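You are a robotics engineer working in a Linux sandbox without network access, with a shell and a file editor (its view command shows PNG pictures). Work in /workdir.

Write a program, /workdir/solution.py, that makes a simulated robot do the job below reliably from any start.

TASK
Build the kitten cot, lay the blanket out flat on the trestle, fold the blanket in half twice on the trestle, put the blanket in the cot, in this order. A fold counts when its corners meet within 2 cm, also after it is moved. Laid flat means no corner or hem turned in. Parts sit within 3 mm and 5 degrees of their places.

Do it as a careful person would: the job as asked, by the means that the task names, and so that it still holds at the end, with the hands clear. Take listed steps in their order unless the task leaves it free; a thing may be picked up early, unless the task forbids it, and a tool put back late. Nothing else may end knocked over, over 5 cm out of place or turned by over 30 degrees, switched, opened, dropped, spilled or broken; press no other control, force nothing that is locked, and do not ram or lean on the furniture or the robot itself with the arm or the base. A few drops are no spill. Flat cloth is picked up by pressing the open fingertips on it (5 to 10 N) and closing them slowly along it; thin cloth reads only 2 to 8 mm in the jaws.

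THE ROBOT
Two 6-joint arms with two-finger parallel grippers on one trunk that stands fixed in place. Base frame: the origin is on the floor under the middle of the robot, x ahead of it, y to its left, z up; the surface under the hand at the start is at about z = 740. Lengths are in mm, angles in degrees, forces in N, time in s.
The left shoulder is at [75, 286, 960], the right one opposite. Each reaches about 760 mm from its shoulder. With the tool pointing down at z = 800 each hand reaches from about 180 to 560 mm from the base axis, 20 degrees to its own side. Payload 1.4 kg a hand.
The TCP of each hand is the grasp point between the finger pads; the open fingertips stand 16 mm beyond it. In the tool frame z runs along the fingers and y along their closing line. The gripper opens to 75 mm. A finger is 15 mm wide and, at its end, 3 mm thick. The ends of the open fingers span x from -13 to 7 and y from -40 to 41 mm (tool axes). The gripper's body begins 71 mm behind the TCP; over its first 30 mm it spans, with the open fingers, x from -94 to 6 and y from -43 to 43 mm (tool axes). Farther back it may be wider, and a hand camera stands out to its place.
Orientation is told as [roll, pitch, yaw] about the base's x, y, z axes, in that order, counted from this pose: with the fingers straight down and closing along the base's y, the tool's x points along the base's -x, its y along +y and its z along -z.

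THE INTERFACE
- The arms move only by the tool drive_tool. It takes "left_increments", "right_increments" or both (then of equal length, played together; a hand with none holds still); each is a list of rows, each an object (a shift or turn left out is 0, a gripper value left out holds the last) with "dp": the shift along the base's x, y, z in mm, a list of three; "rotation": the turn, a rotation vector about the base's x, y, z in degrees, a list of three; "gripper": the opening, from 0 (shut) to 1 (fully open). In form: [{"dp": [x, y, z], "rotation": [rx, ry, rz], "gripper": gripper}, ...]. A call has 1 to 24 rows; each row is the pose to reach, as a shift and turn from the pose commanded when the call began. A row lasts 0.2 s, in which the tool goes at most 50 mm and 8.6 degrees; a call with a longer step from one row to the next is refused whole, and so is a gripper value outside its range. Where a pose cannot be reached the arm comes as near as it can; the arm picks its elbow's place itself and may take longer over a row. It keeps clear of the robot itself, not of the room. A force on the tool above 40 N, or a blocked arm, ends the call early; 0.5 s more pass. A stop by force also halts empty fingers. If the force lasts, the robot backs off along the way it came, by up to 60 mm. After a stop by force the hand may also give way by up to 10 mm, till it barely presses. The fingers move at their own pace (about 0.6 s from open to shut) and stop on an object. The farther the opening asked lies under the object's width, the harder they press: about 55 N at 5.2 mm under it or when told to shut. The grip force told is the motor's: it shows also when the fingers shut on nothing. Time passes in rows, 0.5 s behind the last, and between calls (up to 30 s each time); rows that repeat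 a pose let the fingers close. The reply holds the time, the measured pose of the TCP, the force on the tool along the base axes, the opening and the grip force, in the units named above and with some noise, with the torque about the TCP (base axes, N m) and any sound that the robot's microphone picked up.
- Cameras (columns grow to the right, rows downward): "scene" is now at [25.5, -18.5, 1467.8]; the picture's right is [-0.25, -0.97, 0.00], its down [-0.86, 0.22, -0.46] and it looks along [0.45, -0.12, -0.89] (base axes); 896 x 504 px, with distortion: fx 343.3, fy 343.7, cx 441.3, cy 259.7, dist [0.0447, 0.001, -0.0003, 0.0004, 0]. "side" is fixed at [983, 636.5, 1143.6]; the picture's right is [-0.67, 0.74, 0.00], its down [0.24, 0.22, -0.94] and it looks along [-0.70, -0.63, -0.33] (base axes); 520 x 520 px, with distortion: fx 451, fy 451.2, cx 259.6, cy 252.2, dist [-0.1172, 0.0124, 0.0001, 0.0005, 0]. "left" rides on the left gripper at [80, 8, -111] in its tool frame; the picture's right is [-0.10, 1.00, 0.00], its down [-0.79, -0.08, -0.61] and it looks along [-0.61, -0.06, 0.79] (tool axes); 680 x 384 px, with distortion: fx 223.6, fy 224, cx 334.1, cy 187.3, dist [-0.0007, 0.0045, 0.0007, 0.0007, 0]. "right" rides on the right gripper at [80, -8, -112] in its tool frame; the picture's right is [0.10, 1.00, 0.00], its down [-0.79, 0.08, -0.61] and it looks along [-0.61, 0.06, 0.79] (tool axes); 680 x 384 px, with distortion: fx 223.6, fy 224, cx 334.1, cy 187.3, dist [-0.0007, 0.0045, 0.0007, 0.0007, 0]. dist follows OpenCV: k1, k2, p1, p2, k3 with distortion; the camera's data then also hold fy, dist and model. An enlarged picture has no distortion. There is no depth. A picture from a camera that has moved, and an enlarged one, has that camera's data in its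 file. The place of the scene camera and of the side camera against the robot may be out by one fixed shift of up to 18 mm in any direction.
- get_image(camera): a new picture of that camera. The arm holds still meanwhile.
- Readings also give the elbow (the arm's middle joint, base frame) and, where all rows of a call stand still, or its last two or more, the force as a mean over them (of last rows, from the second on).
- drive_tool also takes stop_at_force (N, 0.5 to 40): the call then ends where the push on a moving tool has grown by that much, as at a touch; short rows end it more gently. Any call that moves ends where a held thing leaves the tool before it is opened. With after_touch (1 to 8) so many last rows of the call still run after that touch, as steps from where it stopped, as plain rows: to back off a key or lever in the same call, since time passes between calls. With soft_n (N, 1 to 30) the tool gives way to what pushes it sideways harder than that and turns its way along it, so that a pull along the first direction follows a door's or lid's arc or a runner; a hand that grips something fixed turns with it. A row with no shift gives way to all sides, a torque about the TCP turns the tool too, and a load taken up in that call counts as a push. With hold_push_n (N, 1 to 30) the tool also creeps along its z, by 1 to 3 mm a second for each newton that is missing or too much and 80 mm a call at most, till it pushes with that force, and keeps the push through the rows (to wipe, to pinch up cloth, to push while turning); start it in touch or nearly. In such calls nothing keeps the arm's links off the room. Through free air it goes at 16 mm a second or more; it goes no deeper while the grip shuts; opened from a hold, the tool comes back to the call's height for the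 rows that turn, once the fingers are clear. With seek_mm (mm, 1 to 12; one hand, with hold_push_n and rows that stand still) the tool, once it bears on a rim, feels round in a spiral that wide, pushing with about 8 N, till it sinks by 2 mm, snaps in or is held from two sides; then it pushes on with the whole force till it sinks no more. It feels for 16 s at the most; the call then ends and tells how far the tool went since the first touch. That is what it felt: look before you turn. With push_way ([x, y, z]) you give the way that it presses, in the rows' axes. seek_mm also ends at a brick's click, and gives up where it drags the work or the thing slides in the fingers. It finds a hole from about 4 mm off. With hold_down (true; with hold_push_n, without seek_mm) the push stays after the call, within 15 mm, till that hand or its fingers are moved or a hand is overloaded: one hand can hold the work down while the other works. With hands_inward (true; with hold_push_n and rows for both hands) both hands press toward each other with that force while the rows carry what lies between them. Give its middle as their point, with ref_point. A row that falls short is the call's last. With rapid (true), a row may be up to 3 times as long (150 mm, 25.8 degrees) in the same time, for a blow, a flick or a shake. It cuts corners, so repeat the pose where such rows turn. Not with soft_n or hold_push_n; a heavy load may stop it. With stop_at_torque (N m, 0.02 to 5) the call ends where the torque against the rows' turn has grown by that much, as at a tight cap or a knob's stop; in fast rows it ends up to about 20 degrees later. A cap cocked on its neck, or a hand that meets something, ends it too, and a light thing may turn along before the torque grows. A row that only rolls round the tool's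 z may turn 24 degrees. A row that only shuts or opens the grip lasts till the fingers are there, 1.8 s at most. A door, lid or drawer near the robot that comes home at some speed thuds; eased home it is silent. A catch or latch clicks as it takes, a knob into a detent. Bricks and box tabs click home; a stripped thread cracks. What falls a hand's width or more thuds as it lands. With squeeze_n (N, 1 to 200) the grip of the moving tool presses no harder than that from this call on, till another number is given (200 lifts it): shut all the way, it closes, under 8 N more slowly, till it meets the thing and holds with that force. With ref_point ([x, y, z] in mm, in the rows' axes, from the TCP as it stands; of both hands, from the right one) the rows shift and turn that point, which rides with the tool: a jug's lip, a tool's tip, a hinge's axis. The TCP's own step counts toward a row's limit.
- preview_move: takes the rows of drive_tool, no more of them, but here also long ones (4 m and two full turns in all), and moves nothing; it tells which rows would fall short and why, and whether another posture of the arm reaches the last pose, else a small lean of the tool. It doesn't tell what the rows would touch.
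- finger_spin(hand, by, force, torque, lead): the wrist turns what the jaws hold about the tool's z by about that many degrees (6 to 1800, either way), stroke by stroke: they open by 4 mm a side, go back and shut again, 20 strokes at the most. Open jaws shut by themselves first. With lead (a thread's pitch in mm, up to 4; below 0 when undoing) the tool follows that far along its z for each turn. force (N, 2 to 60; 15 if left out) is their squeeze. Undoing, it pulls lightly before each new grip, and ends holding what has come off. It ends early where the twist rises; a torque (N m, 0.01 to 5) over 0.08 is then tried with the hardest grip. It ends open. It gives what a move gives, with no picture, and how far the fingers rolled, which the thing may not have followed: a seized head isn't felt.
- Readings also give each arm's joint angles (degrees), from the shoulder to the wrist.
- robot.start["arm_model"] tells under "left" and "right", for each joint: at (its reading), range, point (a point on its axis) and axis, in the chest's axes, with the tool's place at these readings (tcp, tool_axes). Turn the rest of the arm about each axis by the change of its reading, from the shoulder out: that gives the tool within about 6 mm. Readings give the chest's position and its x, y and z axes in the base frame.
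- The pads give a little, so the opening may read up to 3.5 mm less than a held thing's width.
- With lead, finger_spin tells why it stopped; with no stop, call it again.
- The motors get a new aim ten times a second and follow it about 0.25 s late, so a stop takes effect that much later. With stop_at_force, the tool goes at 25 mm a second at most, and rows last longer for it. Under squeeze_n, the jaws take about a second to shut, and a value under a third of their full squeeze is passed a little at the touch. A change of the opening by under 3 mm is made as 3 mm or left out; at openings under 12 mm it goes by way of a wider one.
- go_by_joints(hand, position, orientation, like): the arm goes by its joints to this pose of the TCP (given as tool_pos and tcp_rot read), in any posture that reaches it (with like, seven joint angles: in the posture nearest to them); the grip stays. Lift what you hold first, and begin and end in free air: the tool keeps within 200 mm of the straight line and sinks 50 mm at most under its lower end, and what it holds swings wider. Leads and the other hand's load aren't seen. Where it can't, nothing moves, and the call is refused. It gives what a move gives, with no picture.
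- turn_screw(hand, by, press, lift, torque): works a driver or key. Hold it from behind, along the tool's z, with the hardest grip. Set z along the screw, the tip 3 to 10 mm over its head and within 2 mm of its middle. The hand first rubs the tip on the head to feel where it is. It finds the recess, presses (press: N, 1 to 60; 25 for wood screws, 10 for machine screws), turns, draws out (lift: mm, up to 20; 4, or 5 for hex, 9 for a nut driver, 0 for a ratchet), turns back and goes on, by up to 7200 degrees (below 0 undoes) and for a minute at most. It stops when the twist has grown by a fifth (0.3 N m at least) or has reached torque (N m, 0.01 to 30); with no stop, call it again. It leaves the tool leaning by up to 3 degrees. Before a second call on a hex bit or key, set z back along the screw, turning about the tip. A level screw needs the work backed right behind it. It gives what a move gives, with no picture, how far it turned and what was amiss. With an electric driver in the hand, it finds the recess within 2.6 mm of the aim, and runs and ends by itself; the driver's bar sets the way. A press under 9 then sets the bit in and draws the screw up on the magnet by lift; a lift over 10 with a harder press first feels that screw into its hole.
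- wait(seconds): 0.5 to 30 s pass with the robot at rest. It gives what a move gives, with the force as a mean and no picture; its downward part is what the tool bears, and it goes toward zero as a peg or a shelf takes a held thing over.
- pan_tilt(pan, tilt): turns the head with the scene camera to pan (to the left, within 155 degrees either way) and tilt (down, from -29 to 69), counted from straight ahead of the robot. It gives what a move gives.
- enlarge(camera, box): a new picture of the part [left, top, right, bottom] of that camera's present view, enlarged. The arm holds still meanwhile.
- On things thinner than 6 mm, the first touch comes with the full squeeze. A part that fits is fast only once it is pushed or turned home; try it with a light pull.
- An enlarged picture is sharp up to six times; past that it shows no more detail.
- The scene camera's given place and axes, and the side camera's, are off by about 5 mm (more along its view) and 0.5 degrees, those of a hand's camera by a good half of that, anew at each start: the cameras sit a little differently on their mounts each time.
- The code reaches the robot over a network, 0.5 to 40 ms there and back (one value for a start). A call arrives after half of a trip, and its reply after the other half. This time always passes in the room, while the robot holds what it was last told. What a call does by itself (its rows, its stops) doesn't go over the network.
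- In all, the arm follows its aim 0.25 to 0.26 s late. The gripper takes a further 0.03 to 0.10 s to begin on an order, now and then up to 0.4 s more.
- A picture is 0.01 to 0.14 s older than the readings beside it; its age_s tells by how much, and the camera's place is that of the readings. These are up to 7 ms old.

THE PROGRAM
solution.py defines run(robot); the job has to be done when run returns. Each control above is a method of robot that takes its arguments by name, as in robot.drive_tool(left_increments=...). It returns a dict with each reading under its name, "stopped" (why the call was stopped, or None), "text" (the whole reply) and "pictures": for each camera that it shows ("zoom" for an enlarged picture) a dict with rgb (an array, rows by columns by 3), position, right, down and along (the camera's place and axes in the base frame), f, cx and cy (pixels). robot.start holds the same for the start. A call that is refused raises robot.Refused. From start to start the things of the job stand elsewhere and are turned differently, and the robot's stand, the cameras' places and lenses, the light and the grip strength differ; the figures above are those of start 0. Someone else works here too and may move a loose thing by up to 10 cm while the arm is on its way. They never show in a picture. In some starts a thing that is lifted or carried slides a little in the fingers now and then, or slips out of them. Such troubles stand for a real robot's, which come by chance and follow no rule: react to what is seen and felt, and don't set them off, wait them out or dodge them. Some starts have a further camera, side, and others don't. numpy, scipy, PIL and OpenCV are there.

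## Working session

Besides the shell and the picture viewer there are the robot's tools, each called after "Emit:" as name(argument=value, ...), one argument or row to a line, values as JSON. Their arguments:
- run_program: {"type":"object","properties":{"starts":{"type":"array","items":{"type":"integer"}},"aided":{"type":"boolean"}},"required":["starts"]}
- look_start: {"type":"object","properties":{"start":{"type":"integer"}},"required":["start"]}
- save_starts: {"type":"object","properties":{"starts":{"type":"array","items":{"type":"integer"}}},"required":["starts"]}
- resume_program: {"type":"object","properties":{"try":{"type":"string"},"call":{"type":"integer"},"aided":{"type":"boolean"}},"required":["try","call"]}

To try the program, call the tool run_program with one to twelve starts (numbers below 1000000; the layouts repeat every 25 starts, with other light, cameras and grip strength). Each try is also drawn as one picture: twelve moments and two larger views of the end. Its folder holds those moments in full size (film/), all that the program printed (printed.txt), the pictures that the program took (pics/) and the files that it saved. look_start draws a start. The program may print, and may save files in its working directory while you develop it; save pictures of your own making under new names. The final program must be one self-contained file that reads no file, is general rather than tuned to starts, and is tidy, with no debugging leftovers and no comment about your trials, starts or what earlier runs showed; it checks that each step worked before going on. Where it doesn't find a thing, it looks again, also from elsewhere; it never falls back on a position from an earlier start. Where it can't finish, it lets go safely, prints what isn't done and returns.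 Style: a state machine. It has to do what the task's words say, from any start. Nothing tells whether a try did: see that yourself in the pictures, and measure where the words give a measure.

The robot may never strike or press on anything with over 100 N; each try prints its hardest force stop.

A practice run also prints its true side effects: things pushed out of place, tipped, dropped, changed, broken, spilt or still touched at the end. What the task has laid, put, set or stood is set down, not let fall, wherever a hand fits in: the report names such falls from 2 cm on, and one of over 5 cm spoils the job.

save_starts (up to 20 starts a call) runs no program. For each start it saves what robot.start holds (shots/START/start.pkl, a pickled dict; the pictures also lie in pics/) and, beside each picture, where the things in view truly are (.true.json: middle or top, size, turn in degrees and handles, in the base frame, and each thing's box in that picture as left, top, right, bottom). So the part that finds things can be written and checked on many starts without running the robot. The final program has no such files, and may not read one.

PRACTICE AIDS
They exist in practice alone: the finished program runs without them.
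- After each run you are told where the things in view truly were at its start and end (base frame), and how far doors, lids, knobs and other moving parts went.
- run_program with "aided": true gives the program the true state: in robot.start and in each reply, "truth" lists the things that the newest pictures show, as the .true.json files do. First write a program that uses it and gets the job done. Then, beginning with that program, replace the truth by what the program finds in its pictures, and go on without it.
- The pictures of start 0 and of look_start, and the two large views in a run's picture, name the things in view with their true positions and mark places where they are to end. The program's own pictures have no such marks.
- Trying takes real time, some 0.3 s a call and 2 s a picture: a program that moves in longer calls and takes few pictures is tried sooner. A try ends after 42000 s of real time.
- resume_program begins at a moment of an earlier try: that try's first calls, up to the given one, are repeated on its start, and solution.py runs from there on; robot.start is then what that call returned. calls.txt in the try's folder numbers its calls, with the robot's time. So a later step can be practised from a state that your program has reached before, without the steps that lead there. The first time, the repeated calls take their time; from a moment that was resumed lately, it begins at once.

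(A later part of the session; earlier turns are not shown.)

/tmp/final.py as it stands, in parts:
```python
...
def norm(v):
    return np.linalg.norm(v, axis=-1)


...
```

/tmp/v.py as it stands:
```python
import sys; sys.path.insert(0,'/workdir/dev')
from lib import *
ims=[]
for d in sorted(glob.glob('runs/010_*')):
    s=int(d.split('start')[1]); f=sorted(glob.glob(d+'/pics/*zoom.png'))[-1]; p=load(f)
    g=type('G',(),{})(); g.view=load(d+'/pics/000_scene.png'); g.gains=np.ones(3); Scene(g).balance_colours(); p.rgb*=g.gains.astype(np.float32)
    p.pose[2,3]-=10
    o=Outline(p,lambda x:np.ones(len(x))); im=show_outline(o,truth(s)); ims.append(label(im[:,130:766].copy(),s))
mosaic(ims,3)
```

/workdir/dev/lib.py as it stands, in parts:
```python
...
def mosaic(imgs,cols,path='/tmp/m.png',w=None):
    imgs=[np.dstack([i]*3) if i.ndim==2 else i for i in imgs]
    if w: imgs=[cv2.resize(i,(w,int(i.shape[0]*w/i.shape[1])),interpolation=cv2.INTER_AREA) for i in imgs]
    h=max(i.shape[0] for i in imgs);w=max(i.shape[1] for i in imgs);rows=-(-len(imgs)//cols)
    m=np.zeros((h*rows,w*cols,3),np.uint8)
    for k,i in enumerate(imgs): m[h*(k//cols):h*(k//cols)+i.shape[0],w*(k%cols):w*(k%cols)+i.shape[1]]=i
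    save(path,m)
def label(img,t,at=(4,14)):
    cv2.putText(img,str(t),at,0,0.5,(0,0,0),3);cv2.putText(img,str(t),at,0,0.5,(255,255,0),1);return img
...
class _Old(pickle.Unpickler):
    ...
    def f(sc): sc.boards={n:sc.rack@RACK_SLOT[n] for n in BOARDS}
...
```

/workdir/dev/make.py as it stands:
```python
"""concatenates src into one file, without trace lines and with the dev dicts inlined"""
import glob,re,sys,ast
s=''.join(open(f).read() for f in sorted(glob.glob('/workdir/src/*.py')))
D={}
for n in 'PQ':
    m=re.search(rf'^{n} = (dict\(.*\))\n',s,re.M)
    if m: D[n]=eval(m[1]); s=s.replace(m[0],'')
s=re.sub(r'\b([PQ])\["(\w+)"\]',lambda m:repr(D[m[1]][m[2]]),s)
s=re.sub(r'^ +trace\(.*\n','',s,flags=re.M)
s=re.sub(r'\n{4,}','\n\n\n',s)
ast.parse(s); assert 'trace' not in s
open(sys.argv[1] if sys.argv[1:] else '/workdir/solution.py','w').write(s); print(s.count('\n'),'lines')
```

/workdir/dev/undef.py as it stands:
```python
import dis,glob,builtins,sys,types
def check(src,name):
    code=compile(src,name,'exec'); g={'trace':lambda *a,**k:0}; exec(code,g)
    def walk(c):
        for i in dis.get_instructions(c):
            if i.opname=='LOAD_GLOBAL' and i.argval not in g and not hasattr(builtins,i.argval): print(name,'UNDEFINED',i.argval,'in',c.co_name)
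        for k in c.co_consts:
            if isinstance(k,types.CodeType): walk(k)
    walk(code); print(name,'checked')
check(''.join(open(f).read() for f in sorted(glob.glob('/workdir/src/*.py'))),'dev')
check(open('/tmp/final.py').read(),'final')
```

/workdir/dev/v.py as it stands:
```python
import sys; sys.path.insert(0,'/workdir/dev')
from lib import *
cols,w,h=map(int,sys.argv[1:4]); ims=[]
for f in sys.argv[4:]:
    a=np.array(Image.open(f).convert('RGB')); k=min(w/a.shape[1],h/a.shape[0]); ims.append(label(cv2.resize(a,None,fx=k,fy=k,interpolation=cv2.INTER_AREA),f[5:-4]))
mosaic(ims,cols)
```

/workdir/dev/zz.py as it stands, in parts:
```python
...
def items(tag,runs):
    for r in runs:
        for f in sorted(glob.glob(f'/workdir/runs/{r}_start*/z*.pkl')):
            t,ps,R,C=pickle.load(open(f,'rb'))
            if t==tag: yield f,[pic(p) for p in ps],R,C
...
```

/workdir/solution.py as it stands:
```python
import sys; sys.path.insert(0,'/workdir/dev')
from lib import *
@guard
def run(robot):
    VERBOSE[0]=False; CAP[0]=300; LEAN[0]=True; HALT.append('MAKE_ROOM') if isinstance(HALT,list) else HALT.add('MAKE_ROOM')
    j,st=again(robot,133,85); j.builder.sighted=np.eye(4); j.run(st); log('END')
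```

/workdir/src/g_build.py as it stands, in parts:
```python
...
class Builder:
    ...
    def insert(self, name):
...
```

View /tmp/m.png

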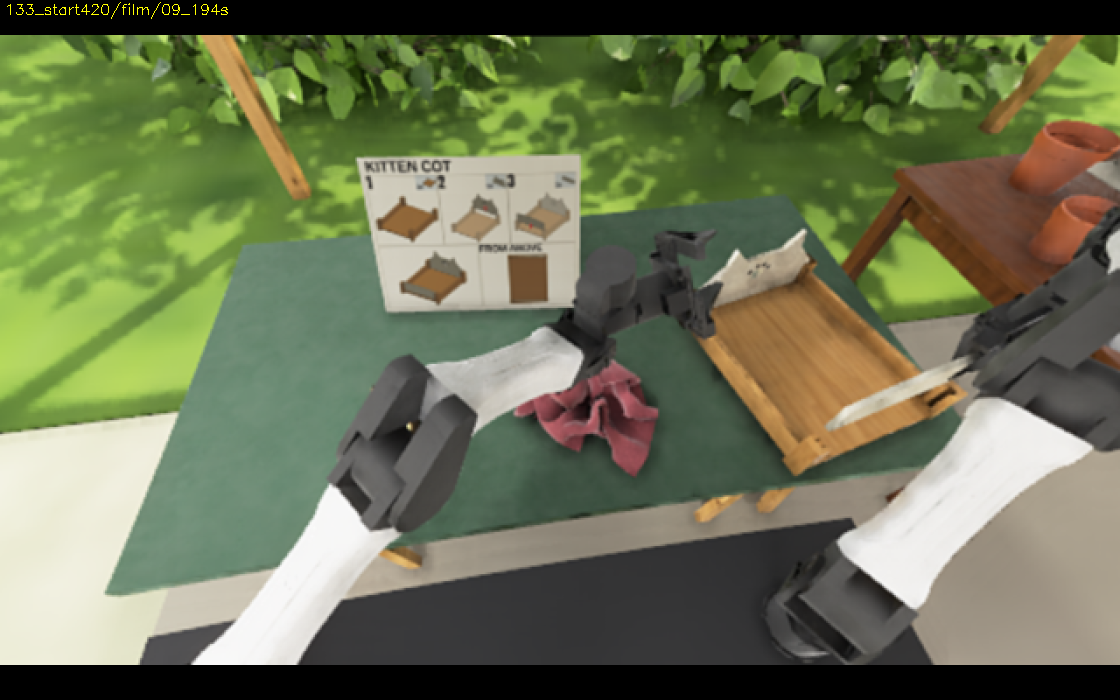

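```bash
cd /workdir && cp -r src bak/src_y && python3 dev/make.py && cp solution.py /tmp/final.py && cp solution.py bak/solution_final1.py && python3 dev/undef.py && python3 dev/lint.py solution.py && grep -n "#" solution.py | grep -v "^\S*# ----" ; grep -n -i "truth\|open(\|pickle\|debug\|start 0\|trial" solution.py | head; rm -rf runs/13[1-4]_*/pics runs/13[1-4]_*/cp*.pkl; df -h . | tail -1; python3 -c "
import random
s=[random.SystemRandom().randrange(5000,1000000) for _ in range(12)]
print(s,[n%25 for n in s])" | tee dev/final_starts.txt
```

```text
2859 lines
dev UNDEFINED PEEK in pinch
dev UNDEFINED why in run
dev checked
final checked
lines >120 115 >140 2 max 142
2242         """Gives up a hold for the free corner from which a long hem runs to the other hand; names the hand that does so.
2329     """The corners of stacked layers in a grid of points that runs outward along both hems.
['import contextlib', 'import enum', 'import itertools', 'import cv2', 'import numpy as np', 'from scipy import ndimage, optimize, signal', 'from scipy.spatial.transform import Rotation']
['print("Could not %s: %s." % (state.task, trouble))', 'print("Not done: %s." % "; ".join(step.task for step in steps[first:max(first + ']
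1352:# What the jaws read when they are shut on a board, on a rail of the cot and on a pair of the rack's ribs.
1354:# How far a thing may be left from its place.
2637:# How a step needs the blanket to lie: its size, and how far the sides and the corners may be from that.
2640:# Corners meet when they are seen this near. The second fold pushes the inner layer out, so the first must leave it this far short.
2642:# A step is given up after so many setbacks in a row.
381:        def misses(trial):
382:            placed = moved(trial)
383:            return np.concatenate([((picture.pixels(apply(placed, points)) - goals) * normals).sum(1) + trial[6 + index]
/dev/vda        252G  6.9G   75G   9% /
[44238, 348450, 944955, 944387, 633277, 403782, 122972, 687066, 945140, 666786, 587414, 304559] [13, 0, 5, 12, 2, 7, 22, 16, 15, 11, 14, 9]
```

Emit:
run_program(
  starts=[5003,5006,5008],
)

```text
start 5003: the program ran to its end; ended at 373 s after 214 calls; force stops 0; side effects: none; picture: runs/135_start5003/film.png
truly, at the start (base frame, mm): headboard middle [54.0, 610.0, 820.0], turned 55.0 degrees; footboard middle [95.0, 582.0, 781.0], turned 55.0 degrees; blanket middle [456.0, 299.0, 764.0], its own corners [[376.0, 302.0, 744.0], [440.0, 431.0, 755.0], [455.0, 276.0, 803.0], [408.0, 129.0, 743.0]], 23% lying open; trestle top [481.0, 410.0, 740.0], turned -45.0 degrees; cot top [675.0, 11.0, 768.0], turned -45.0 degrees; board rack middle [75.0, 596.0, 753.0], turned 55.0 degrees
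truly, at the end (base frame, mm): headboard middle [795.0, 137.0, 843.0], turned -43.0 degrees; footboard middle [560.0, -116.0, 803.0], turned -43.0 degrees; blanket middle [456.0, 299.0, 764.0], its own corners [[376.0, 302.0, 744.0], [440.0, 431.0, 755.0], [455.0, 276.0, 803.0], [408.0, 129.0, 743.0]], 23% lying open; trestle top [481.0, 410.0, 740.0], turned -45.0 degrees; cot top [678.0, 11.0, 768.0], turned -43.0 degrees; board rack middle [77.0, 595.0, 753.0], turned 57.0 degrees
Could not make room for the blanket: the trestle has no room for it within both hands' reach.
Could not make room for the blanket: the trestle has no room for it within both hands' reach.
Could not make room for the blanket: the trestle has no room for it within both hands' reach.
Could not make room for the blanket: the trestle has no room for it within both hands' reach.
Could not make room for the blanket: the trestle has no room for it within both hands' reach.
Could not make room for the blanket: the trestle has no room for it within both hands' reach.
Could not make room for the blanket: the trestle has no room for it within both hands' reach.
Could not make room for the blanket: the trestle has no room for it within both hands' reach.
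Could not make room for the blanket: the trestle has no room for it within both hands' reach.
Could not make room for the blanket: the trestle has no room for it within both hands' reach.
Not done: make room for the blanket; lay the blanket out flat; fold the blanket in half; check that the corners of the first fold meet; fold the blanket in half again; check that the corners of the second fold meet; draw the cot up to the blanket; put the blanket in the cot; check that the blanket lies folded in the cot; slide the cot, the rack and the leaflet back.

start 5006: the program ran to its end; ended at 337 s after 212 calls; force stops 0; side effects: none; picture: runs/135_start5006/film.png
truly, at the start (base frame, mm): headboard middle [177.0, 576.0, 820.0], turned 63.0 degrees; footboard middle [221.0, 554.0, 781.0], turned 63.0 degrees; blanket middle [398.0, 297.0, 765.0], its own corners [[327.0, 335.0, 743.0], [440.0, 432.0, 743.0], [369.0, 291.0, 801.0], [271.0, 157.0, 743.0]], 22% lying open; trestle top [516.0, 375.0, 740.0], turned -45.0 degrees; cot top [711.0, -25.0, 768.0], turned -45.0 degrees; board rack middle [199.0, 565.0, 753.0], turned 63.0 degrees
truly, at the end (base frame, mm): headboard middle [825.0, 98.0, 843.0], turned -45.0 degrees; footboard middle [582.0, -146.0, 803.0], turned -45.0 degrees; blanket middle [398.0, 297.0, 765.0], its own corners [[327.0, 335.0, 743.0], [440.0, 432.0, 743.0], [369.0, 291.0, 801.0], [271.0, 157.0, 743.0]], 22% lying open; trestle top [516.0, 375.0, 740.0], turned -45.0 degrees; cot top [704.0, -25.0, 768.0], turned -45.0 degrees; board rack middle [199.0, 565.0, 753.0], turned 63.0 degrees
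Could not make room for the blanket: the trestle has no room for it within both hands' reach.
Could not make room for the blanket: the trestle has no room for it within both hands' reach.
Could not make room for the blanket: the trestle has no room for it within both hands' reach.
Could not make room for the blanket: the trestle has no room for it within both hands' reach.
Could not make room for the blanket: the trestle has no room for it within both hands' reach.
Could not make room for the blanket: the trestle has no room for it within both hands' reach.
Could not make room for the blanket: the trestle has no room for it within both hands' reach.
Could not make room for the blanket: the trestle has no room for it within both hands' reach.
Could not make room for the blanket: the trestle has no room for it within both hands' reach.
Could not make room for the blanket: the trestle has no room for it within both hands' reach.
Not done: make room for the blanket; lay the blanket out flat; fold the blanket in half; check that the corners of the first fold meet; fold the blanket in half again; check that the corners of the second fold meet; draw the cot up to the blanket; put the blanket in the cot; check that the blanket lies folded in the cot; slide the cot, the rack and the leaflet back.

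start 5008: the program ran to its end; ended at 292 s after 177 calls; force stops 0; side effects: none; picture: runs/135_start5008/film.png
truly, at the start (base frame, mm): headboard middle [212.0, 636.0, 820.0], turned 16.0 degrees; footboard middle [226.0, 588.0, 781.0], turned 16.0 degrees; blanket middle [431.0, 316.0, 764.0], its own corners [[363.0, 369.0, 744.0], [430.0, 450.0, 755.0], [425.0, 296.0, 790.0], [357.0, 157.0, 743.0]], 23% lying open; trestle top [516.0, 375.0, 740.0], turned -45.0 degrees; cot top [711.0, -25.0, 768.0], turned -45.0 degrees; board rack middle [219.0, 612.0, 753.0], turned 16.0 degrees
truly, at the end (base frame, mm): headboard middle [825.0, 97.0, 843.0], turned -46.0 degrees; footboard middle [580.0, -144.0, 803.0], turned -46.0 degrees; blanket middle [431.0, 316.0, 764.0], its own corners [[363.0, 369.0, 744.0], [430.0, 450.0, 755.0], [425.0, 296.0, 790.0], [357.0, 157.0, 743.0]], 23% lying open; trestle top [516.0, 375.0, 740.0], turned -45.0 degrees; cot top [702.0, -24.0, 768.0], turned -46.0 degrees; board rack middle [221.0, 606.0, 753.0], turned 16.0 degrees
Could not make room for the blanket: the trestle has no room for it within both hands' reach.
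Could not make room for the blanket: the trestle has no room for it within both hands' reach.
Could not make room for the blanket: the trestle has no room for it within both hands' reach.
Could not make room for the blanket: the trestle has no room for it within both hands' reach.
Could not make room for the blanket: the trestle has no room for it within both hands' reach.
Could not make room for the blanket: the trestle has no room for it within both hands' reach.
Could not make room for the blanket: the trestle has no room for it within both hands' reach.
Could not make room for the blanket: the trestle has no room for it within both hands' reach.
Could not make room for the blanket: the trestle has no room for it within both hands' reach.
Could not make room for the blanket: the trestle has no room for it within both hands' reach.
Not done: make room for the blanket; lay the blanket out flat; fold the blanket in half; check that the corners of the first fold meet; fold the blanket in half again; check that the corners of the second fold meet; draw the cot up to the blanket; put the blanket in the cot; check that the blanket lies folded in the cot; slide the cot, the rack and the leaflet back.
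```

Emit:
run_program(
  starts=[44238,348450,944955,944387,633277,403782,122972,687066,945140,666786,587414,304559],
)

```text
start 44238: the program ran to its end; ended at 1533 s after 728 calls; force stops 0; side effects: none; picture: runs/136_start44238/film.png
truly, at the start (base frame, mm): headboard middle [379.0, 435.0, 820.0], turned 20.0 degrees; footboard middle [396.0, 388.0, 781.0], turned 20.0 degrees; blanket middle [426.0, 14.0, 764.0], its own corners [[366.0, 67.0, 743.0], [499.0, 126.0, 754.0], [414.0, -8.0, 799.0], [269.0, -83.0, 743.0]], 23% lying open; cot top [435.0, -370.0, 768.0], turned -90.0 degrees; board rack middle [387.0, 411.0, 753.0], turned 20.0 degrees; kitten cot middle [435.0, -370.0, 782.0], turned -90.0 degrees
truly, at the end (base frame, mm): headboard middle [603.0, -369.0, 843.0], turned -92.0 degrees; footboard middle [260.0, -356.0, 803.0], turned -92.0 degrees; blanket middle [438.0, -371.0, 779.0], its own corners [[539.0, -484.0, 771.0], [533.0, -496.0, 773.0], [529.0, -499.0, 787.0], [525.0, -486.0, 793.0]], 26% lying open; trestle top [580.0, 50.0, 740.0], turned -90.0 degrees; cot top [431.0, -363.0, 768.0], turned -92.0 degrees

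start 348450: the program ran to its end; ended at 1559 s after 715 calls; force stops 0; side effects: none; picture: runs/136_start348450/film.png
truly, at the start (base frame, mm): headboard middle [354.0, 291.0, 820.0], turned 15.0 degrees; footboard middle [367.0, 243.0, 781.0], turned 15.0 degrees; blanket middle [349.0, -56.0, 763.0], its own corners [[323.0, 18.0, 747.0], [434.0, 46.0, 752.0], [327.0, -59.0, 794.0], [191.0, -143.0, 743.0]], 22% lying open; trestle top [530.0, 0.0, 740.0], turned -90.0 degrees; cot top [385.0, -420.0, 768.0], turned -90.0 degrees; board rack middle [361.0, 267.0, 753.0], turned 15.0 degrees; kitten cot middle [385.0, -420.0, 782.0], turned -90.0 degrees
truly, at the end (base frame, mm): headboard middle [566.0, -405.0, 843.0], turned -87.0 degrees; footboard middle [222.0, -422.0, 803.0], turned -87.0 degrees; blanket middle [404.0, -421.0, 780.0], its own corners [[488.0, -532.0, 771.0], [498.0, -537.0, 773.0], [502.0, -539.0, 786.0], [493.0, -531.0, 794.0]], 25% lying open; trestle top [530.0, 0.0, 740.0], turned -90.0 degrees; cot top [394.0, -414.0, 768.0], turned -87.0 degrees

start 944955: the program ran to its end; ended at 6062 s after 2681 calls; force stops 1, the hardest at 58 N; side effects: none; picture: runs/136_start944955/film.png
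truly, at the start (base frame, mm): headboard middle [437.0, 333.0, 820.0], turned 25.0 degrees; footboard middle [459.0, 287.0, 781.0], turned 25.0 degrees; blanket middle [459.0, 56.0, 764.0], its own corners [[414.0, 122.0, 743.0], [558.0, 147.0, 755.0], [442.0, 23.0, 809.0], [294.0, -7.0, 743.0]], 24% lying open; trestle top [580.0, 50.0, 740.0], turned -90.0 degrees; cot top [435.0, -370.0, 768.0], turned -90.0 degrees; board rack middle [448.0, 310.0, 753.0], turned 25.0 degrees; kitten cot middle [435.0, -370.0, 782.0], turned -90.0 degrees
truly, at the end (base frame, mm): headboard middle [603.0, -366.0, 843.0], turned -89.0 degrees; footboard middle [259.0, -369.0, 803.0], turned -90.0 degrees; blanket middle [441.0, -375.0, 779.0], its own corners [[539.0, -480.0, 791.0], [542.0, -495.0, 788.0], [549.0, -488.0, 776.0], [546.0, -477.0, 771.0]], 26% lying open; trestle top [580.0, 50.0, 740.0], turned -90.0 degrees; cot top [431.0, -368.0, 768.0], turned -90.0 degrees
Could not lay the blanket out flat: no long edge of the blanket was found.
Could not fold the blanket in half: the blanket is out of reach.

start 944387: the program ran to its end; ended at 882 s after 438 calls; force stops 0; side effects: none; picture: runs/136_start944387/film.png
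truly, at the start (base frame, mm): headboard middle [432.0, 232.0, 820.0], turned 12.0 degrees; footboard middle [443.0, 183.0, 781.0], turned 12.0 degrees; blanket middle [467.0, -175.0, 764.0], its own corners [[423.0, -102.0, 755.0], [554.0, -69.0, 751.0], [430.0, -196.0, 776.0], [301.0, -252.0, 743.0]], 22% lying open; trestle top [630.0, -100.0, 740.0], turned -90.0 degrees; cot top [485.0, -520.0, 768.0], turned -90.0 degrees; board rack middle [437.0, 207.0, 753.0], turned 12.0 degrees
truly, at the end (base frame, mm): headboard middle [665.0, -519.0, 843.0], turned -92.0 degrees; footboard middle [321.0, -507.0, 803.0], turned -92.0 degrees; blanket middle [499.0, -517.0, 780.0], its own corners [[560.0, -643.0, 771.0], [575.0, -644.0, 773.0], [576.0, -649.0, 787.0], [572.0, -635.0, 793.0]], 25% lying open; trestle top [630.0, -100.0, 740.0], turned -90.0 degrees; cot top [493.0, -514.0, 768.0], turned -92.0 degrees

start 633277: the program ran to its end; ended at 3365 s after 1513 calls; force stops 0; side effects: none; picture: runs/136_start633277/film.png
truly, at the start (base frame, mm): headboard middle [417.0, 280.0, 820.0], turned 17.0 degrees; footboard middle [431.0, 232.0, 781.0], turned 17.0 degrees; blanket middle [506.0, -104.0, 765.0], its own corners [[486.0, -22.0, 744.0], [596.0, -6.0, 753.0], [450.0, -110.0, 793.0], [344.0, -177.0, 743.0]], 21% lying open; trestle top [630.0, -100.0, 740.0], turned -90.0 degrees; cot top [485.0, -520.0, 768.0], turned -90.0 degrees; board rack middle [424.0, 256.0, 753.0], turned 17.0 degrees; kitten cot middle [485.0, -520.0, 782.0], turned -90.0 degrees
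truly, at the end (base frame, mm): headboard middle [651.0, -520.0, 843.0], turned -91.0 degrees; footboard middle [307.0, -510.0, 803.0], turned -92.0 degrees; blanket middle [491.0, -521.0, 779.0], its own corners [[584.0, -636.0, 792.0], [587.0, -649.0, 780.0], [588.0, -639.0, 776.0], [585.0, -631.0, 771.0]], 26% lying open; trestle top [630.0, -100.0, 740.0], turned -90.0 degrees; cot top [479.0, -516.0, 768.0], turned -92.0 degrees
Could not lay the blanket out flat: stopped in row 16 (left hand): the held thing left the tool; the commanded pose is now the measured one.

start 403782: the program ran to its end; ended at 2721 s after 1211 calls; force stops 0; side effects: none; picture: runs/136_start403782/film.png
truly, at the start (base frame, mm): headboard middle [397.0, 224.0, 820.0], turned -14.0 degrees; footboard middle [384.0, 175.0, 781.0], turned -14.0 degrees; blanket middle [460.0, -151.0, 763.0], its own corners [[419.0, -65.0, 760.0], [515.0, -27.0, 756.0], [447.0, -177.0, 804.0], [308.0, -254.0, 743.0]], 24% lying open; trestle top [580.0, -150.0, 740.0], turned -90.0 degrees; cot top [435.0, -570.0, 768.0], turned -90.0 degrees; board rack middle [391.0, 199.0, 753.0], turned -14.0 degrees; kitten cot middle [435.0, -570.0, 782.0], turned -90.0 degrees
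truly, at the end (base frame, mm): headboard middle [601.0, -563.0, 843.0], turned -89.0 degrees; footboard middle [257.0, -568.0, 803.0], turned -89.0 degrees; blanket middle [435.0, -575.0, 779.0], its own corners [[525.0, -693.0, 789.0], [539.0, -695.0, 781.0], [542.0, -692.0, 775.0], [533.0, -685.0, 771.0]], 26% lying open; trestle top [580.0, -150.0, 740.0], turned -90.0 degrees; cot top [429.0, -566.0, 768.0], turned -89.0 degrees
Could not lay the blanket out flat: stopped in row 16 (right hand): the held thing left the tool; the commanded pose is now the measured one.
Could not lay the blanket out flat: stopped in row 16 (right hand): the held thing left the tool; the commanded pose is now the measured one.

start 122972: the program ran to its end; ended at 4969 s after 2180 calls; force stops 0; side effects: none; picture: runs/136_start122972/film.png
truly, at the start (base frame, mm): headboard middle [476.0, 365.0, 820.0], turned 3.0 degrees; footboard middle [479.0, 315.0, 781.0], turned 3.0 degrees; blanket middle [464.0, 49.0, 764.0], its own corners [[435.0, 126.0, 743.0], [582.0, 124.0, 749.0], [436.0, 60.0, 787.0], [286.0, 17.0, 745.0]], 21% lying open; trestle top [580.0, 50.0, 740.0], turned -90.0 degrees; cot top [435.0, -370.0, 768.0], turned -90.0 degrees; kitten cot middle [435.0, -370.0, 782.0], turned -90.0 degrees; board rack middle [478.0, 340.0, 753.0], turned 3.0 degrees
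truly, at the end (base frame, mm): headboard middle [604.0, -377.0, 843.0], turned -92.0 degrees; footboard middle [260.0, -363.0, 803.0], turned -92.0 degrees; blanket middle [445.0, -377.0, 780.0], its own corners [[535.0, -498.0, 777.0], [539.0, -492.0, 771.0], [533.0, -495.0, 799.0], [534.0, -507.0, 794.0]], 26% lying open; trestle top [580.0, 50.0, 740.0], turned -90.0 degrees; cot top [432.0, -371.0, 768.0], turned -92.0 degrees
Could not lay the blanket out flat: no long edge of the blanket was found.
Could not lay the blanket out flat: no long edge of the blanket was found.

start 687066: the program ran to its end; ended at 3984 s after 1754 calls; force stops 0; side effects: none; picture: runs/136_start687066/film.png
truly, at the start (base frame, mm): headboard middle [420.0, 360.0, 820.0], turned -15.0 degrees; footboard middle [408.0, 312.0, 781.0], turned -15.0 degrees; blanket middle [416.0, 75.0, 765.0], its own corners [[394.0, 155.0, 743.0], [506.0, 173.0, 753.0], [376.0, 68.0, 774.0], [251.0, 5.0, 743.0]], 22% lying open; trestle top [580.0, 50.0, 740.0], turned -90.0 degrees; cot top [435.0, -370.0, 768.0], turned -90.0 degrees; board rack middle [414.0, 336.0, 753.0], turned -15.0 degrees; kitten cot middle [435.0, -370.0, 782.0], turned -90.0 degrees
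truly, at the end (base frame, mm): headboard middle [596.0, -370.0, 843.0], turned -91.0 degrees; footboard middle [252.0, -365.0, 803.0], turned -91.0 degrees; blanket middle [430.0, -378.0, 780.0], its own corners [[518.0, -493.0, 771.0], [523.0, -494.0, 776.0], [522.0, -498.0, 789.0], [519.0, -488.0, 794.0]], 25% lying open; trestle top [580.0, 50.0, 740.0], turned -90.0 degrees; cot top [424.0, -368.0, 768.0], turned -91.0 degrees
Could not lay the blanket out flat: no corner of the blanket is within reach.
Could not lay the blanket out flat: stopped in row 8 (right hand): the held thing left the tool; the commanded pose is now the measured one.
Could not lay the blanket out flat: no corner of the blanket is within reach.
Could not lay the blanket out flat: the fingers got no hold of the blanket.
Could not lay the blanket out flat: stopped in row 8 (right hand): the held thing left the tool; the commanded pose is now the measured one.

start 945140: the program ran to its end; ended at 1684 s after 790 calls; force stops 0; side effects: none; picture: runs/136_start945140/film.png
truly, at the start (base frame, mm): headboard middle [535.0, 315.0, 820.0], turned -15.0 degrees; footboard middle [522.0, 266.0, 781.0], turned -15.0 degrees; blanket middle [447.0, -144.0, 764.0], its own corners [[411.0, -68.0, 752.0], [541.0, -49.0, 754.0], [413.0, -164.0, 788.0], [279.0, -216.0, 743.0]], 22% lying open; trestle top [630.0, -100.0, 740.0], turned -90.0 degrees; cot top [485.0, -520.0, 768.0], turned -90.0 degrees; board rack middle [529.0, 290.0, 753.0], turned -15.0 degrees; kitten cot middle [485.0, -520.0, 782.0], turned -90.0 degrees
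truly, at the end (base frame, mm): headboard middle [663.0, -512.0, 843.0], turned -89.0 degrees; footboard middle [319.0, -515.0, 803.0], turned -90.0 degrees; blanket middle [510.0, -520.0, 781.0], its own corners [[595.0, -644.0, 797.0], [594.0, -646.0, 791.0], [599.0, -642.0, 771.0], [585.0, -635.0, 771.0]], 25% lying open; trestle top [630.0, -100.0, 740.0], turned -90.0 degrees; cot top [491.0, -514.0, 768.0], turned -89.0 degrees
Could not lay the blanket out flat: no corner of the blanket is within reach.

start 666786: the program ran to its end; ended at 828 s after 442 calls; force stops 0; side effects: none; picture: runs/136_start666786/film.png
truly, at the start (base frame, mm): headboard middle [535.0, 256.0, 820.0], turned 7.0 degrees; footboard middle [541.0, 207.0, 781.0], turned 7.0 degrees; blanket middle [450.0, -88.0, 767.0], its own corners [[430.0, -6.0, 743.0], [568.0, -9.0, 749.0], [424.0, -54.0, 805.0], [267.0, -115.0, 743.0]], 20% lying open; trestle top [630.0, -100.0, 740.0], turned -90.0 degrees; cot top [485.0, -520.0, 768.0], turned -90.0 degrees; kitten cot middle [485.0, -520.0, 782.0], turned -90.0 degrees; board rack middle [538.0, 232.0, 753.0], turned 7.0 degrees
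truly, at the end (base frame, mm): headboard middle [666.0, -510.0, 843.0], turned -90.0 degrees; footboard middle [322.0, -507.0, 803.0], turned -91.0 degrees; blanket middle [491.0, -504.0, 784.0], its own corners [[585.0, -636.0, 771.0], [502.0, -432.0, 771.0], [576.0, -631.0, 789.0], [587.0, -641.0, 781.0]], 25% lying open; trestle top [630.0, -100.0, 740.0], turned -90.0 degrees; cot top [494.0, -509.0, 768.0], turned -91.0 degrees
Could not lay the blanket out flat: stopped in row 11 (right hand): the held thing left the tool; the commanded pose is now the measured one.

start 587414: the program ran to its end; ended at 2265 s after 1023 calls; force stops 0; side effects: none; picture: runs/136_start587414/film.png
truly, at the start (base frame, mm): headboard middle [433.0, 381.0, 820.0], turned 6.0 degrees; footboard middle [438.0, 331.0, 781.0], turned 6.0 degrees; blanket middle [411.0, -113.0, 765.0], its own corners [[376.0, -31.0, 760.0], [502.0, -15.0, 758.0], [389.0, -144.0, 819.0], [246.0, -182.0, 743.0]], 23% lying open; trestle top [580.0, -50.0, 740.0], turned -90.0 degrees; cot top [435.0, -470.0, 768.0], turned -90.0 degrees; board rack middle [435.0, 356.0, 753.0], turned 6.0 degrees; kitten cot middle [435.0, -470.0, 782.0], turned -90.0 degrees
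truly, at the end (base frame, mm): headboard middle [613.0, -479.0, 843.0], turned -92.0 degrees; footboard middle [269.0, -467.0, 803.0], turned -92.0 degrees; blanket middle [447.0, -470.0, 783.0], its own corners [[545.0, -603.0, 785.0], [545.0, -605.0, 779.0], [534.0, -600.0, 771.0], [458.0, -402.0, 770.0]], 25% lying open; trestle top [580.0, -50.0, 740.0], turned -90.0 degrees; cot top [441.0, -474.0, 768.0], turned -92.0 degrees
Could not lay the blanket out flat: no long edge of the blanket was found.

start 304559: the program ran to its end; ended at 2359 s after 1056 calls; force stops 1, the hardest at 65 N; side effects: none; picture: runs/136_start304559/film.png
truly, at the start (base frame, mm): headboard middle [361.0, 245.0, 820.0], turned 12.0 degrees; footboard middle [371.0, 196.0, 781.0], turned 12.0 degrees; blanket middle [426.0, -223.0, 765.0], its own corners [[401.0, -138.0, 743.0], [542.0, -142.0, 745.0], [389.0, -215.0, 781.0], [243.0, -272.0, 744.0]], 22% lying open; trestle top [580.0, -150.0, 740.0], turned -90.0 degrees; cot top [435.0, -570.0, 768.0], turned -90.0 degrees; board rack middle [366.0, 221.0, 753.0], turned 12.0 degrees; kitten cot middle [435.0, -570.0, 782.0], turned -90.0 degrees
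truly, at the end (base frame, mm): headboard middle [602.0, -569.0, 843.0], turned -90.0 degrees; footboard middle [258.0, -564.0, 803.0], turned -91.0 degrees; blanket middle [438.0, -576.0, 780.0], its own corners [[538.0, -685.0, 771.0], [539.0, -698.0, 774.0], [542.0, -696.0, 787.0], [528.0, -687.0, 793.0]], 25% lying open; trestle top [580.0, -150.0, 740.0], turned -90.0 degrees; cot top [431.0, -566.0, 768.0], turned -90.0 degrees
Could not lay the blanket out flat: stopped in row 11 (right hand): the held thing left the tool; the commanded pose is now the measured one.
Could not lay the blanket out flat: no long edge of the blanket was found.
Could not lay the blanket out flat: stopped in row 11 (right hand): the held thing left the tool; the commanded pose is now the measured one.
```

```bash
cd /workdir; df -h . | tail -1; cat > dev/judge.py <<'EOF'
import numpy as np
R={44238:[[539,-484,771],[533,-496,773],[529,-499,787],[525,-486,793]],
348450:[[488,-532,771],[498,-537,773],[502,-539,786],[493,-531,794]],
944955:[[539,-480,791],[542,-495,788],[549,-488,776],[546,-477,771]],
944387:[[560,-643,771],[575,-644,773],[576,-649,787],[572,-635,793]],
633277:[[584,-636,792],[587,-649,780],[588,-639,776],[585,-631,771]],
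403782:[[525,-693,789],[539,-695,781],[542,-692,775],[533,-685,771]],
122972:[[535,-498,777],[539,-492,771],[533,-495,799],[534,-507,794]],
687066:[[518,-493,771],[523,-494,776],[522,-498,789],[519,-488,794]],
945140:[[595,-644,797],[594,-646,791],[599,-642,771],[585,-635,771]],
666786:[[585,-636,771],[502,-432,771],[576,-631,789],[587,-641,781]],
587414:[[545,-603,785],[545,-605,779],[534,-600,771],[458,-402,770]],
304559:[[538,-685,771],[539,-698,774],[542,-696,787],[528,-687,793]]}
for k,c in R.items():
    c=np.array(c,float); d=c[:,None]-c
    print(k,'xy %.1f'%np.linalg.norm(d[...,:2],axis=-1).max(),'3d %.1f'%np.linalg.norm(d,axis=-1).max())
EOF
python3 dev/judge.py; ls runs/136_start666786/pics | grep png | tail -40 | tr '\n' ' '; echo; ls runs/136_start587414/pics | grep png | tail -40 | tr '\n' ' '; ls runs/136_start587414/pics | wc -l; ls runs/136_start587414
```

```text
/dev/vda        252G  8.6G   73G  11% /
44238 xy 18.0 3d 26.2
348450 xy 15.7 3d 23.6
944955 xy 18.4 3d 25.1
944387 xy 17.1 3d 26.3
633277 xy 18.1 3d 21.6
403782 xy 17.0 3d 22.0
122972 xy 15.8 3d 28.8
687066 xy 10.4 3d 23.6
945140 xy 15.7 3d 29.3
666786 xy 225.6 3d 225.8
587414 xy 220.9 3d 221.0
304559 xy 16.6 3d 24.6
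256_scene.png 257_zoom.png 273_zoom.png 283_zoom.png 299_zoom.png 313_zoom.png 331_zoom.png 335_zoom.png 348_zoom.png 353_zoom.png 360_zoom.png 362_zoom.png 372_zoom.png 374_zoom.png 377_zoom.png 385_zoom.png 387_zoom.png 388_scene.png 389_zoom.png 398_zoom.png 401_zoom.png 403_zoom.png 411_zoom.png 412_zoom.png 414_zoom.png 424_zoom.png 426_zoom.png 435_zoom.png 436_zoom.png 444_zoom.png 459_zoom.png 460_zoom.png 463_zoom.png 465_zoom.png 466_zoom.png 470_zoom.png 478_zoom.png 479_zoom.png 486_zoom.png 489_scene.png 
730_scene.png 731_zoom.png 746_zoom.png 762_zoom.png 777_zoom.png 785_zoom.png 800_zoom.png 815_zoom.png 831_zoom.png 847_zoom.png 851_zoom.png 858_zoom.png 860_zoom.png 869_zoom.png 871_zoom.png 874_zoom.png 882_zoom.png 884_zoom.png 885_scene.png 886_zoom.png 895_zoom.png 898_zoom.png 907_zoom.png 908_scene.png 909_zoom.png 925_zoom.png 940_zoom.png 944_zoom.png 952_zoom.png 954_zoom.png 963_zoom.png 965_zoom.png 968_zoom.png 975_zoom.png 977_zoom.png 978_scene.png 979_zoom.png 988_zoom.png 991_zoom.png 993_zoom.png 402
calls.txt
film
film.png
pics
printed.txt
solution.py
```

View /workdir/runs/136_start666786/film.png

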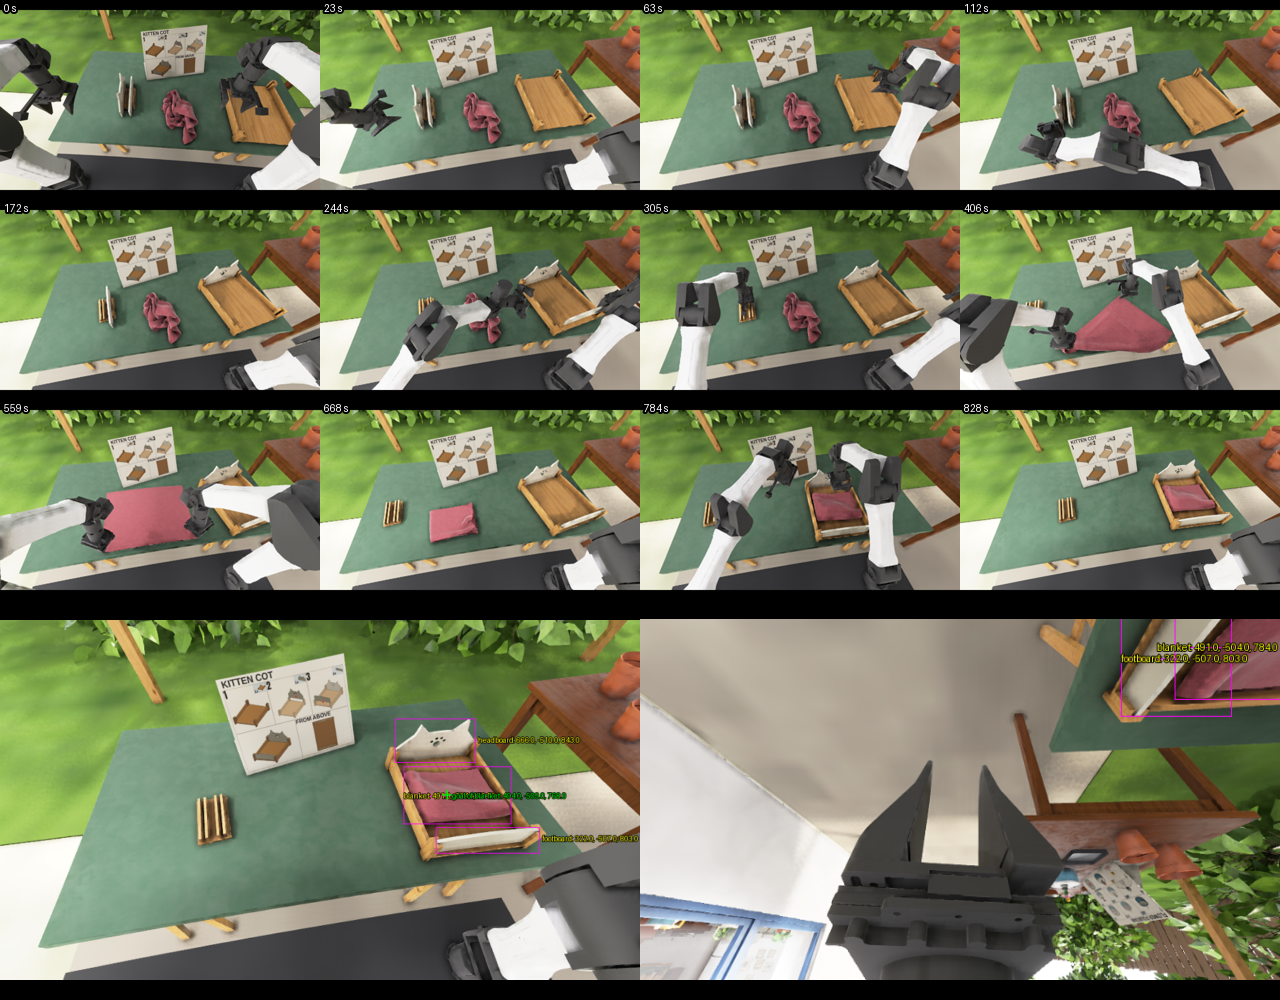

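```bash
cd /workdir && tail -62 runs/136_start666786/calls.txt | grep -n -v drive_tool | tr '\n' ';'; echo; ls runs/136_start587414/pics | grep png | sort -n | tail -22 | tr '\n' ' '; echo;  tail -62 runs/136_start587414/calls.txt | grep -v drive_tool | tr '\n' ';'; for d in runs/136_*; do echo $d $(ls $d/pics | grep -c png) $(ls $d/pics | sort -n | tail -1); done; rm -f /tmp/m.png; p=runs/136_start666786/pics; python3 dev/v.py 4 450 330 $p/{401,426,436,444,459,460,463,465}_zoom.png
```

```text
1:381 707.7 s enlarge;10:390 717.9 s enlarge;11:391 718.1 s enlarge;19:399 737.9 s enlarge;33:413 781.7 s enlarge;34:414 781.8 s enlarge;36:416 784.1 s enlarge;38:418 785.9 s enlarge;39:419 786.0 s enlarge;43:423 796.1 s enlarge;51:431 808.6 s enlarge;52:432 808.8 s enlarge;59:439 822.7 s enlarge;61:441 827.1 s get_image;
993_zoom.png 1000_zoom.png 1001_zoom.png 1003_zoom.png 1011_zoom.png 1013_zoom.png 1020_zoom.png 1022_zoom.png 1030_zoom.png 1044_zoom.png 1045_zoom.png 1047_zoom.png 1049_zoom.png 1050_zoom.png 1054_zoom.png 1062_zoom.png 1063_zoom.png 1072_zoom.png 1074_scene.png 1082_scene.png 1083_zoom.png 1085_scene.png 
968 2150.6 s enlarge;981 2189.7 s enlarge;982 2189.7 s enlarge;984 2191.8 s enlarge;986 2193.8 s enlarge;987 2193.9 s enlarge;991 2204.5 s enlarge;999 2216.5 s enlarge;1000 2216.7 s enlarge;1009 2230.8 s enlarge;1011 2235.8 s get_image;1019 2262.8 s get_image;1020 2263.0 s enlarge;1022 2263.9 s get_image;runs/136_start122972 401 2246_scene.png
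runs/136_start304559 199 1120_scene.png
runs/136_start348450 161 775_scene.png
runs/136_start403782 228 1276_scene.png
runs/136_start44238 187 781_scene.png
runs/136_start587414 201 1085_scene.png
runs/136_start633277 306 1580_scene.png
runs/136_start666786 142 489_scene.png
runs/136_start687066 335 1818_scene.png
runs/136_start944387 127 486_scene.png
runs/136_start944955 487 2748_scene.png
runs/136_start945140 183 847_scene.png
```

View /tmp/m.png

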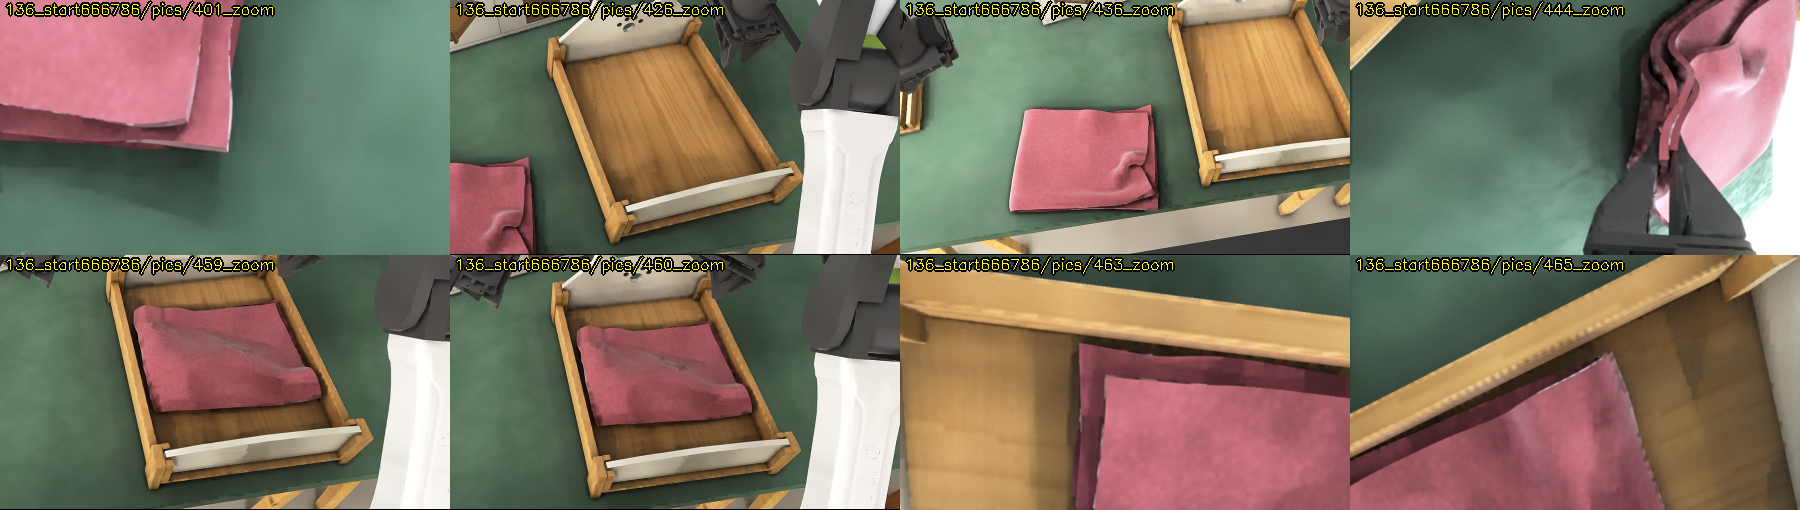

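```bash
cd /workdir && cat runs/136_start666786/pics/444_zoom.json; cat > dev/tucks.py <<'EOF'
import sys,json; sys.path.insert(0,'/workdir/dev')
from lib import *
def load(f):
    d=json.load(open(f[:-3]+'json')); d['rgb']=cv2.imread(f)[...,::-1]; return d
def tucks(run):
    for d in sorted(glob.glob(f'/workdir/runs/{run}_start*')):
        fs=sorted(glob.glob(d+'/pics/*_zoom.png'),key=lambda f:int(os.path.basename(f).split('_')[0])); n=[int(os.path.basename(f).split('_')[0]) for f in fs]
        hand=[json.load(open(f[:-3]+'json'))['position'][2]<1300 for f in fs]
        for i in range(30,len(fs)-3):
            if hand[i] and not hand[i-1] and not hand[i+1] and n[i]-n[i-1]>=7 and n[i]>250:
                yield d.split('start')[1],n[i],fs[i],fs[i+1] if n[i+1]-n[i]>11 else None
if __name__=='__main__':
    T=list(tucks(sys.argv[1])); print(len(T),[(t[0],t[1],bool(t[3])) for t in T])
    ims=[]
    for s,n,a,b in T:
        ims.append(label(cv2.resize(load(a)['rgb'],(300,200),interpolation=cv2.INTER_AREA),f'{s}/{n}'))
        ims.append(cv2.resize(load(b)['rgb'],(300,200),interpolation=cv2.INTER_AREA) if b else np.zeros((200,300,3),np.uint8))
    mosaic(ims,6)
EOF
rm -f /tmp/m.png; python3 dev/tucks.py 136; grep -h -B1 " taken " runs/13[123]_*/log.txt | grep pinched | cut -c1-90
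```

```text
{"position": [404.2, -156.1, 867.6], "right": [-0.7597, 0.3504, 0.5479], "down": [0.6504, 0.4043, 0.643], "along": [0.0038, 0.8448, -0.5351], "f": 338.2, "cx": 474.5, "cy": 243.4, "age_s": 0.037}17 [('122972', 2205, True), ('304559', 1066, True), ('348450', 733, True), ('403782', 1225, True), ('44238', 374, True), ('44238', 748, True), ('587414', 1030, True), ('633277', 783, True), ('633277', 1197, True), ('633277', 1537, True), ('666786', 444, True), ('687066', 1182, True), ('687066', 1777, True), ('944387', 442, True), ('944955', 2427, True), ('944955', 2706, True), ('945140', 793, True)]
[735 t=1620.0 r=5089] pinched [('r', 11.4, array([-4,  0, 34]))] 
[431 t=874.6 r=2301] pinched [('r', 9.7, array([-4, -2, 37]))] 
[947 t=2086.2 r=6514] pinched [('r', 8.5, array([-1,  0, 37]))] 
[745 t=1604.3 r=5064] pinched [('r', 11.5, array([-3,  0, 36]))] 
[926 t=2005.1 r=6496] pinched [('r', 8.6, array([ 0,  0, 41]))] 
[750 t=1563.7 r=4650] pinched [('r', 10.8, array([-1,  2, 37]))] 
[325 t=592.7 r=1356] pinched [('r', 10.9, array([ 0,  1, 36]))] 
[529 t=1029.9 r=2770] pinched [('r', 9.9, array([-1,  2, 35]))] 
[1013 t=2152.7 r=6985] pinched [('r', 10.9, array([-1,  0, 37]))] 
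[873 t=1866.9 r=6124] pinched [('r', 9.0, array([-1,  1, 39]))] 
[601 t=1249.3 r=3407] pinched [('r', 8.1, array([-3,  2, 38]))] 
[446 t=910.4 r=2482] pinched [('r', 10.8, array([-2,  2, 37]))] 
[892 t=1941.7 r=6136] pinched [('r', 10.8, array([ 0,  0, 39]))] 
[418 t=864.8 r=2266] pinched [('r', 8.7, array([ 0,  0, 40]))] 
[499 t=1056.9 r=2848] pinched [('r', 8.6, array([-1,  0, 37]))] 
[724 t=1552.3 r=4572] pinched [('r', 9.0, array([-1,  0, 36]))] 
[294 t=556.0 r=1334] pinched [('r', 8.6, array([-1,  1, 37]))] 
[703 t=1413.9 r=3928] pinched [('r', 8.6, array([ 0,  0, 38]))] 
[312 t=606.5 r=1617] pinched [('r', 8.4, array([-2,  1, 35]))] 
[696 t=1559.8 r=4708] pinched [('r', 8.6, array([ 1,  0, 37]))] 
```

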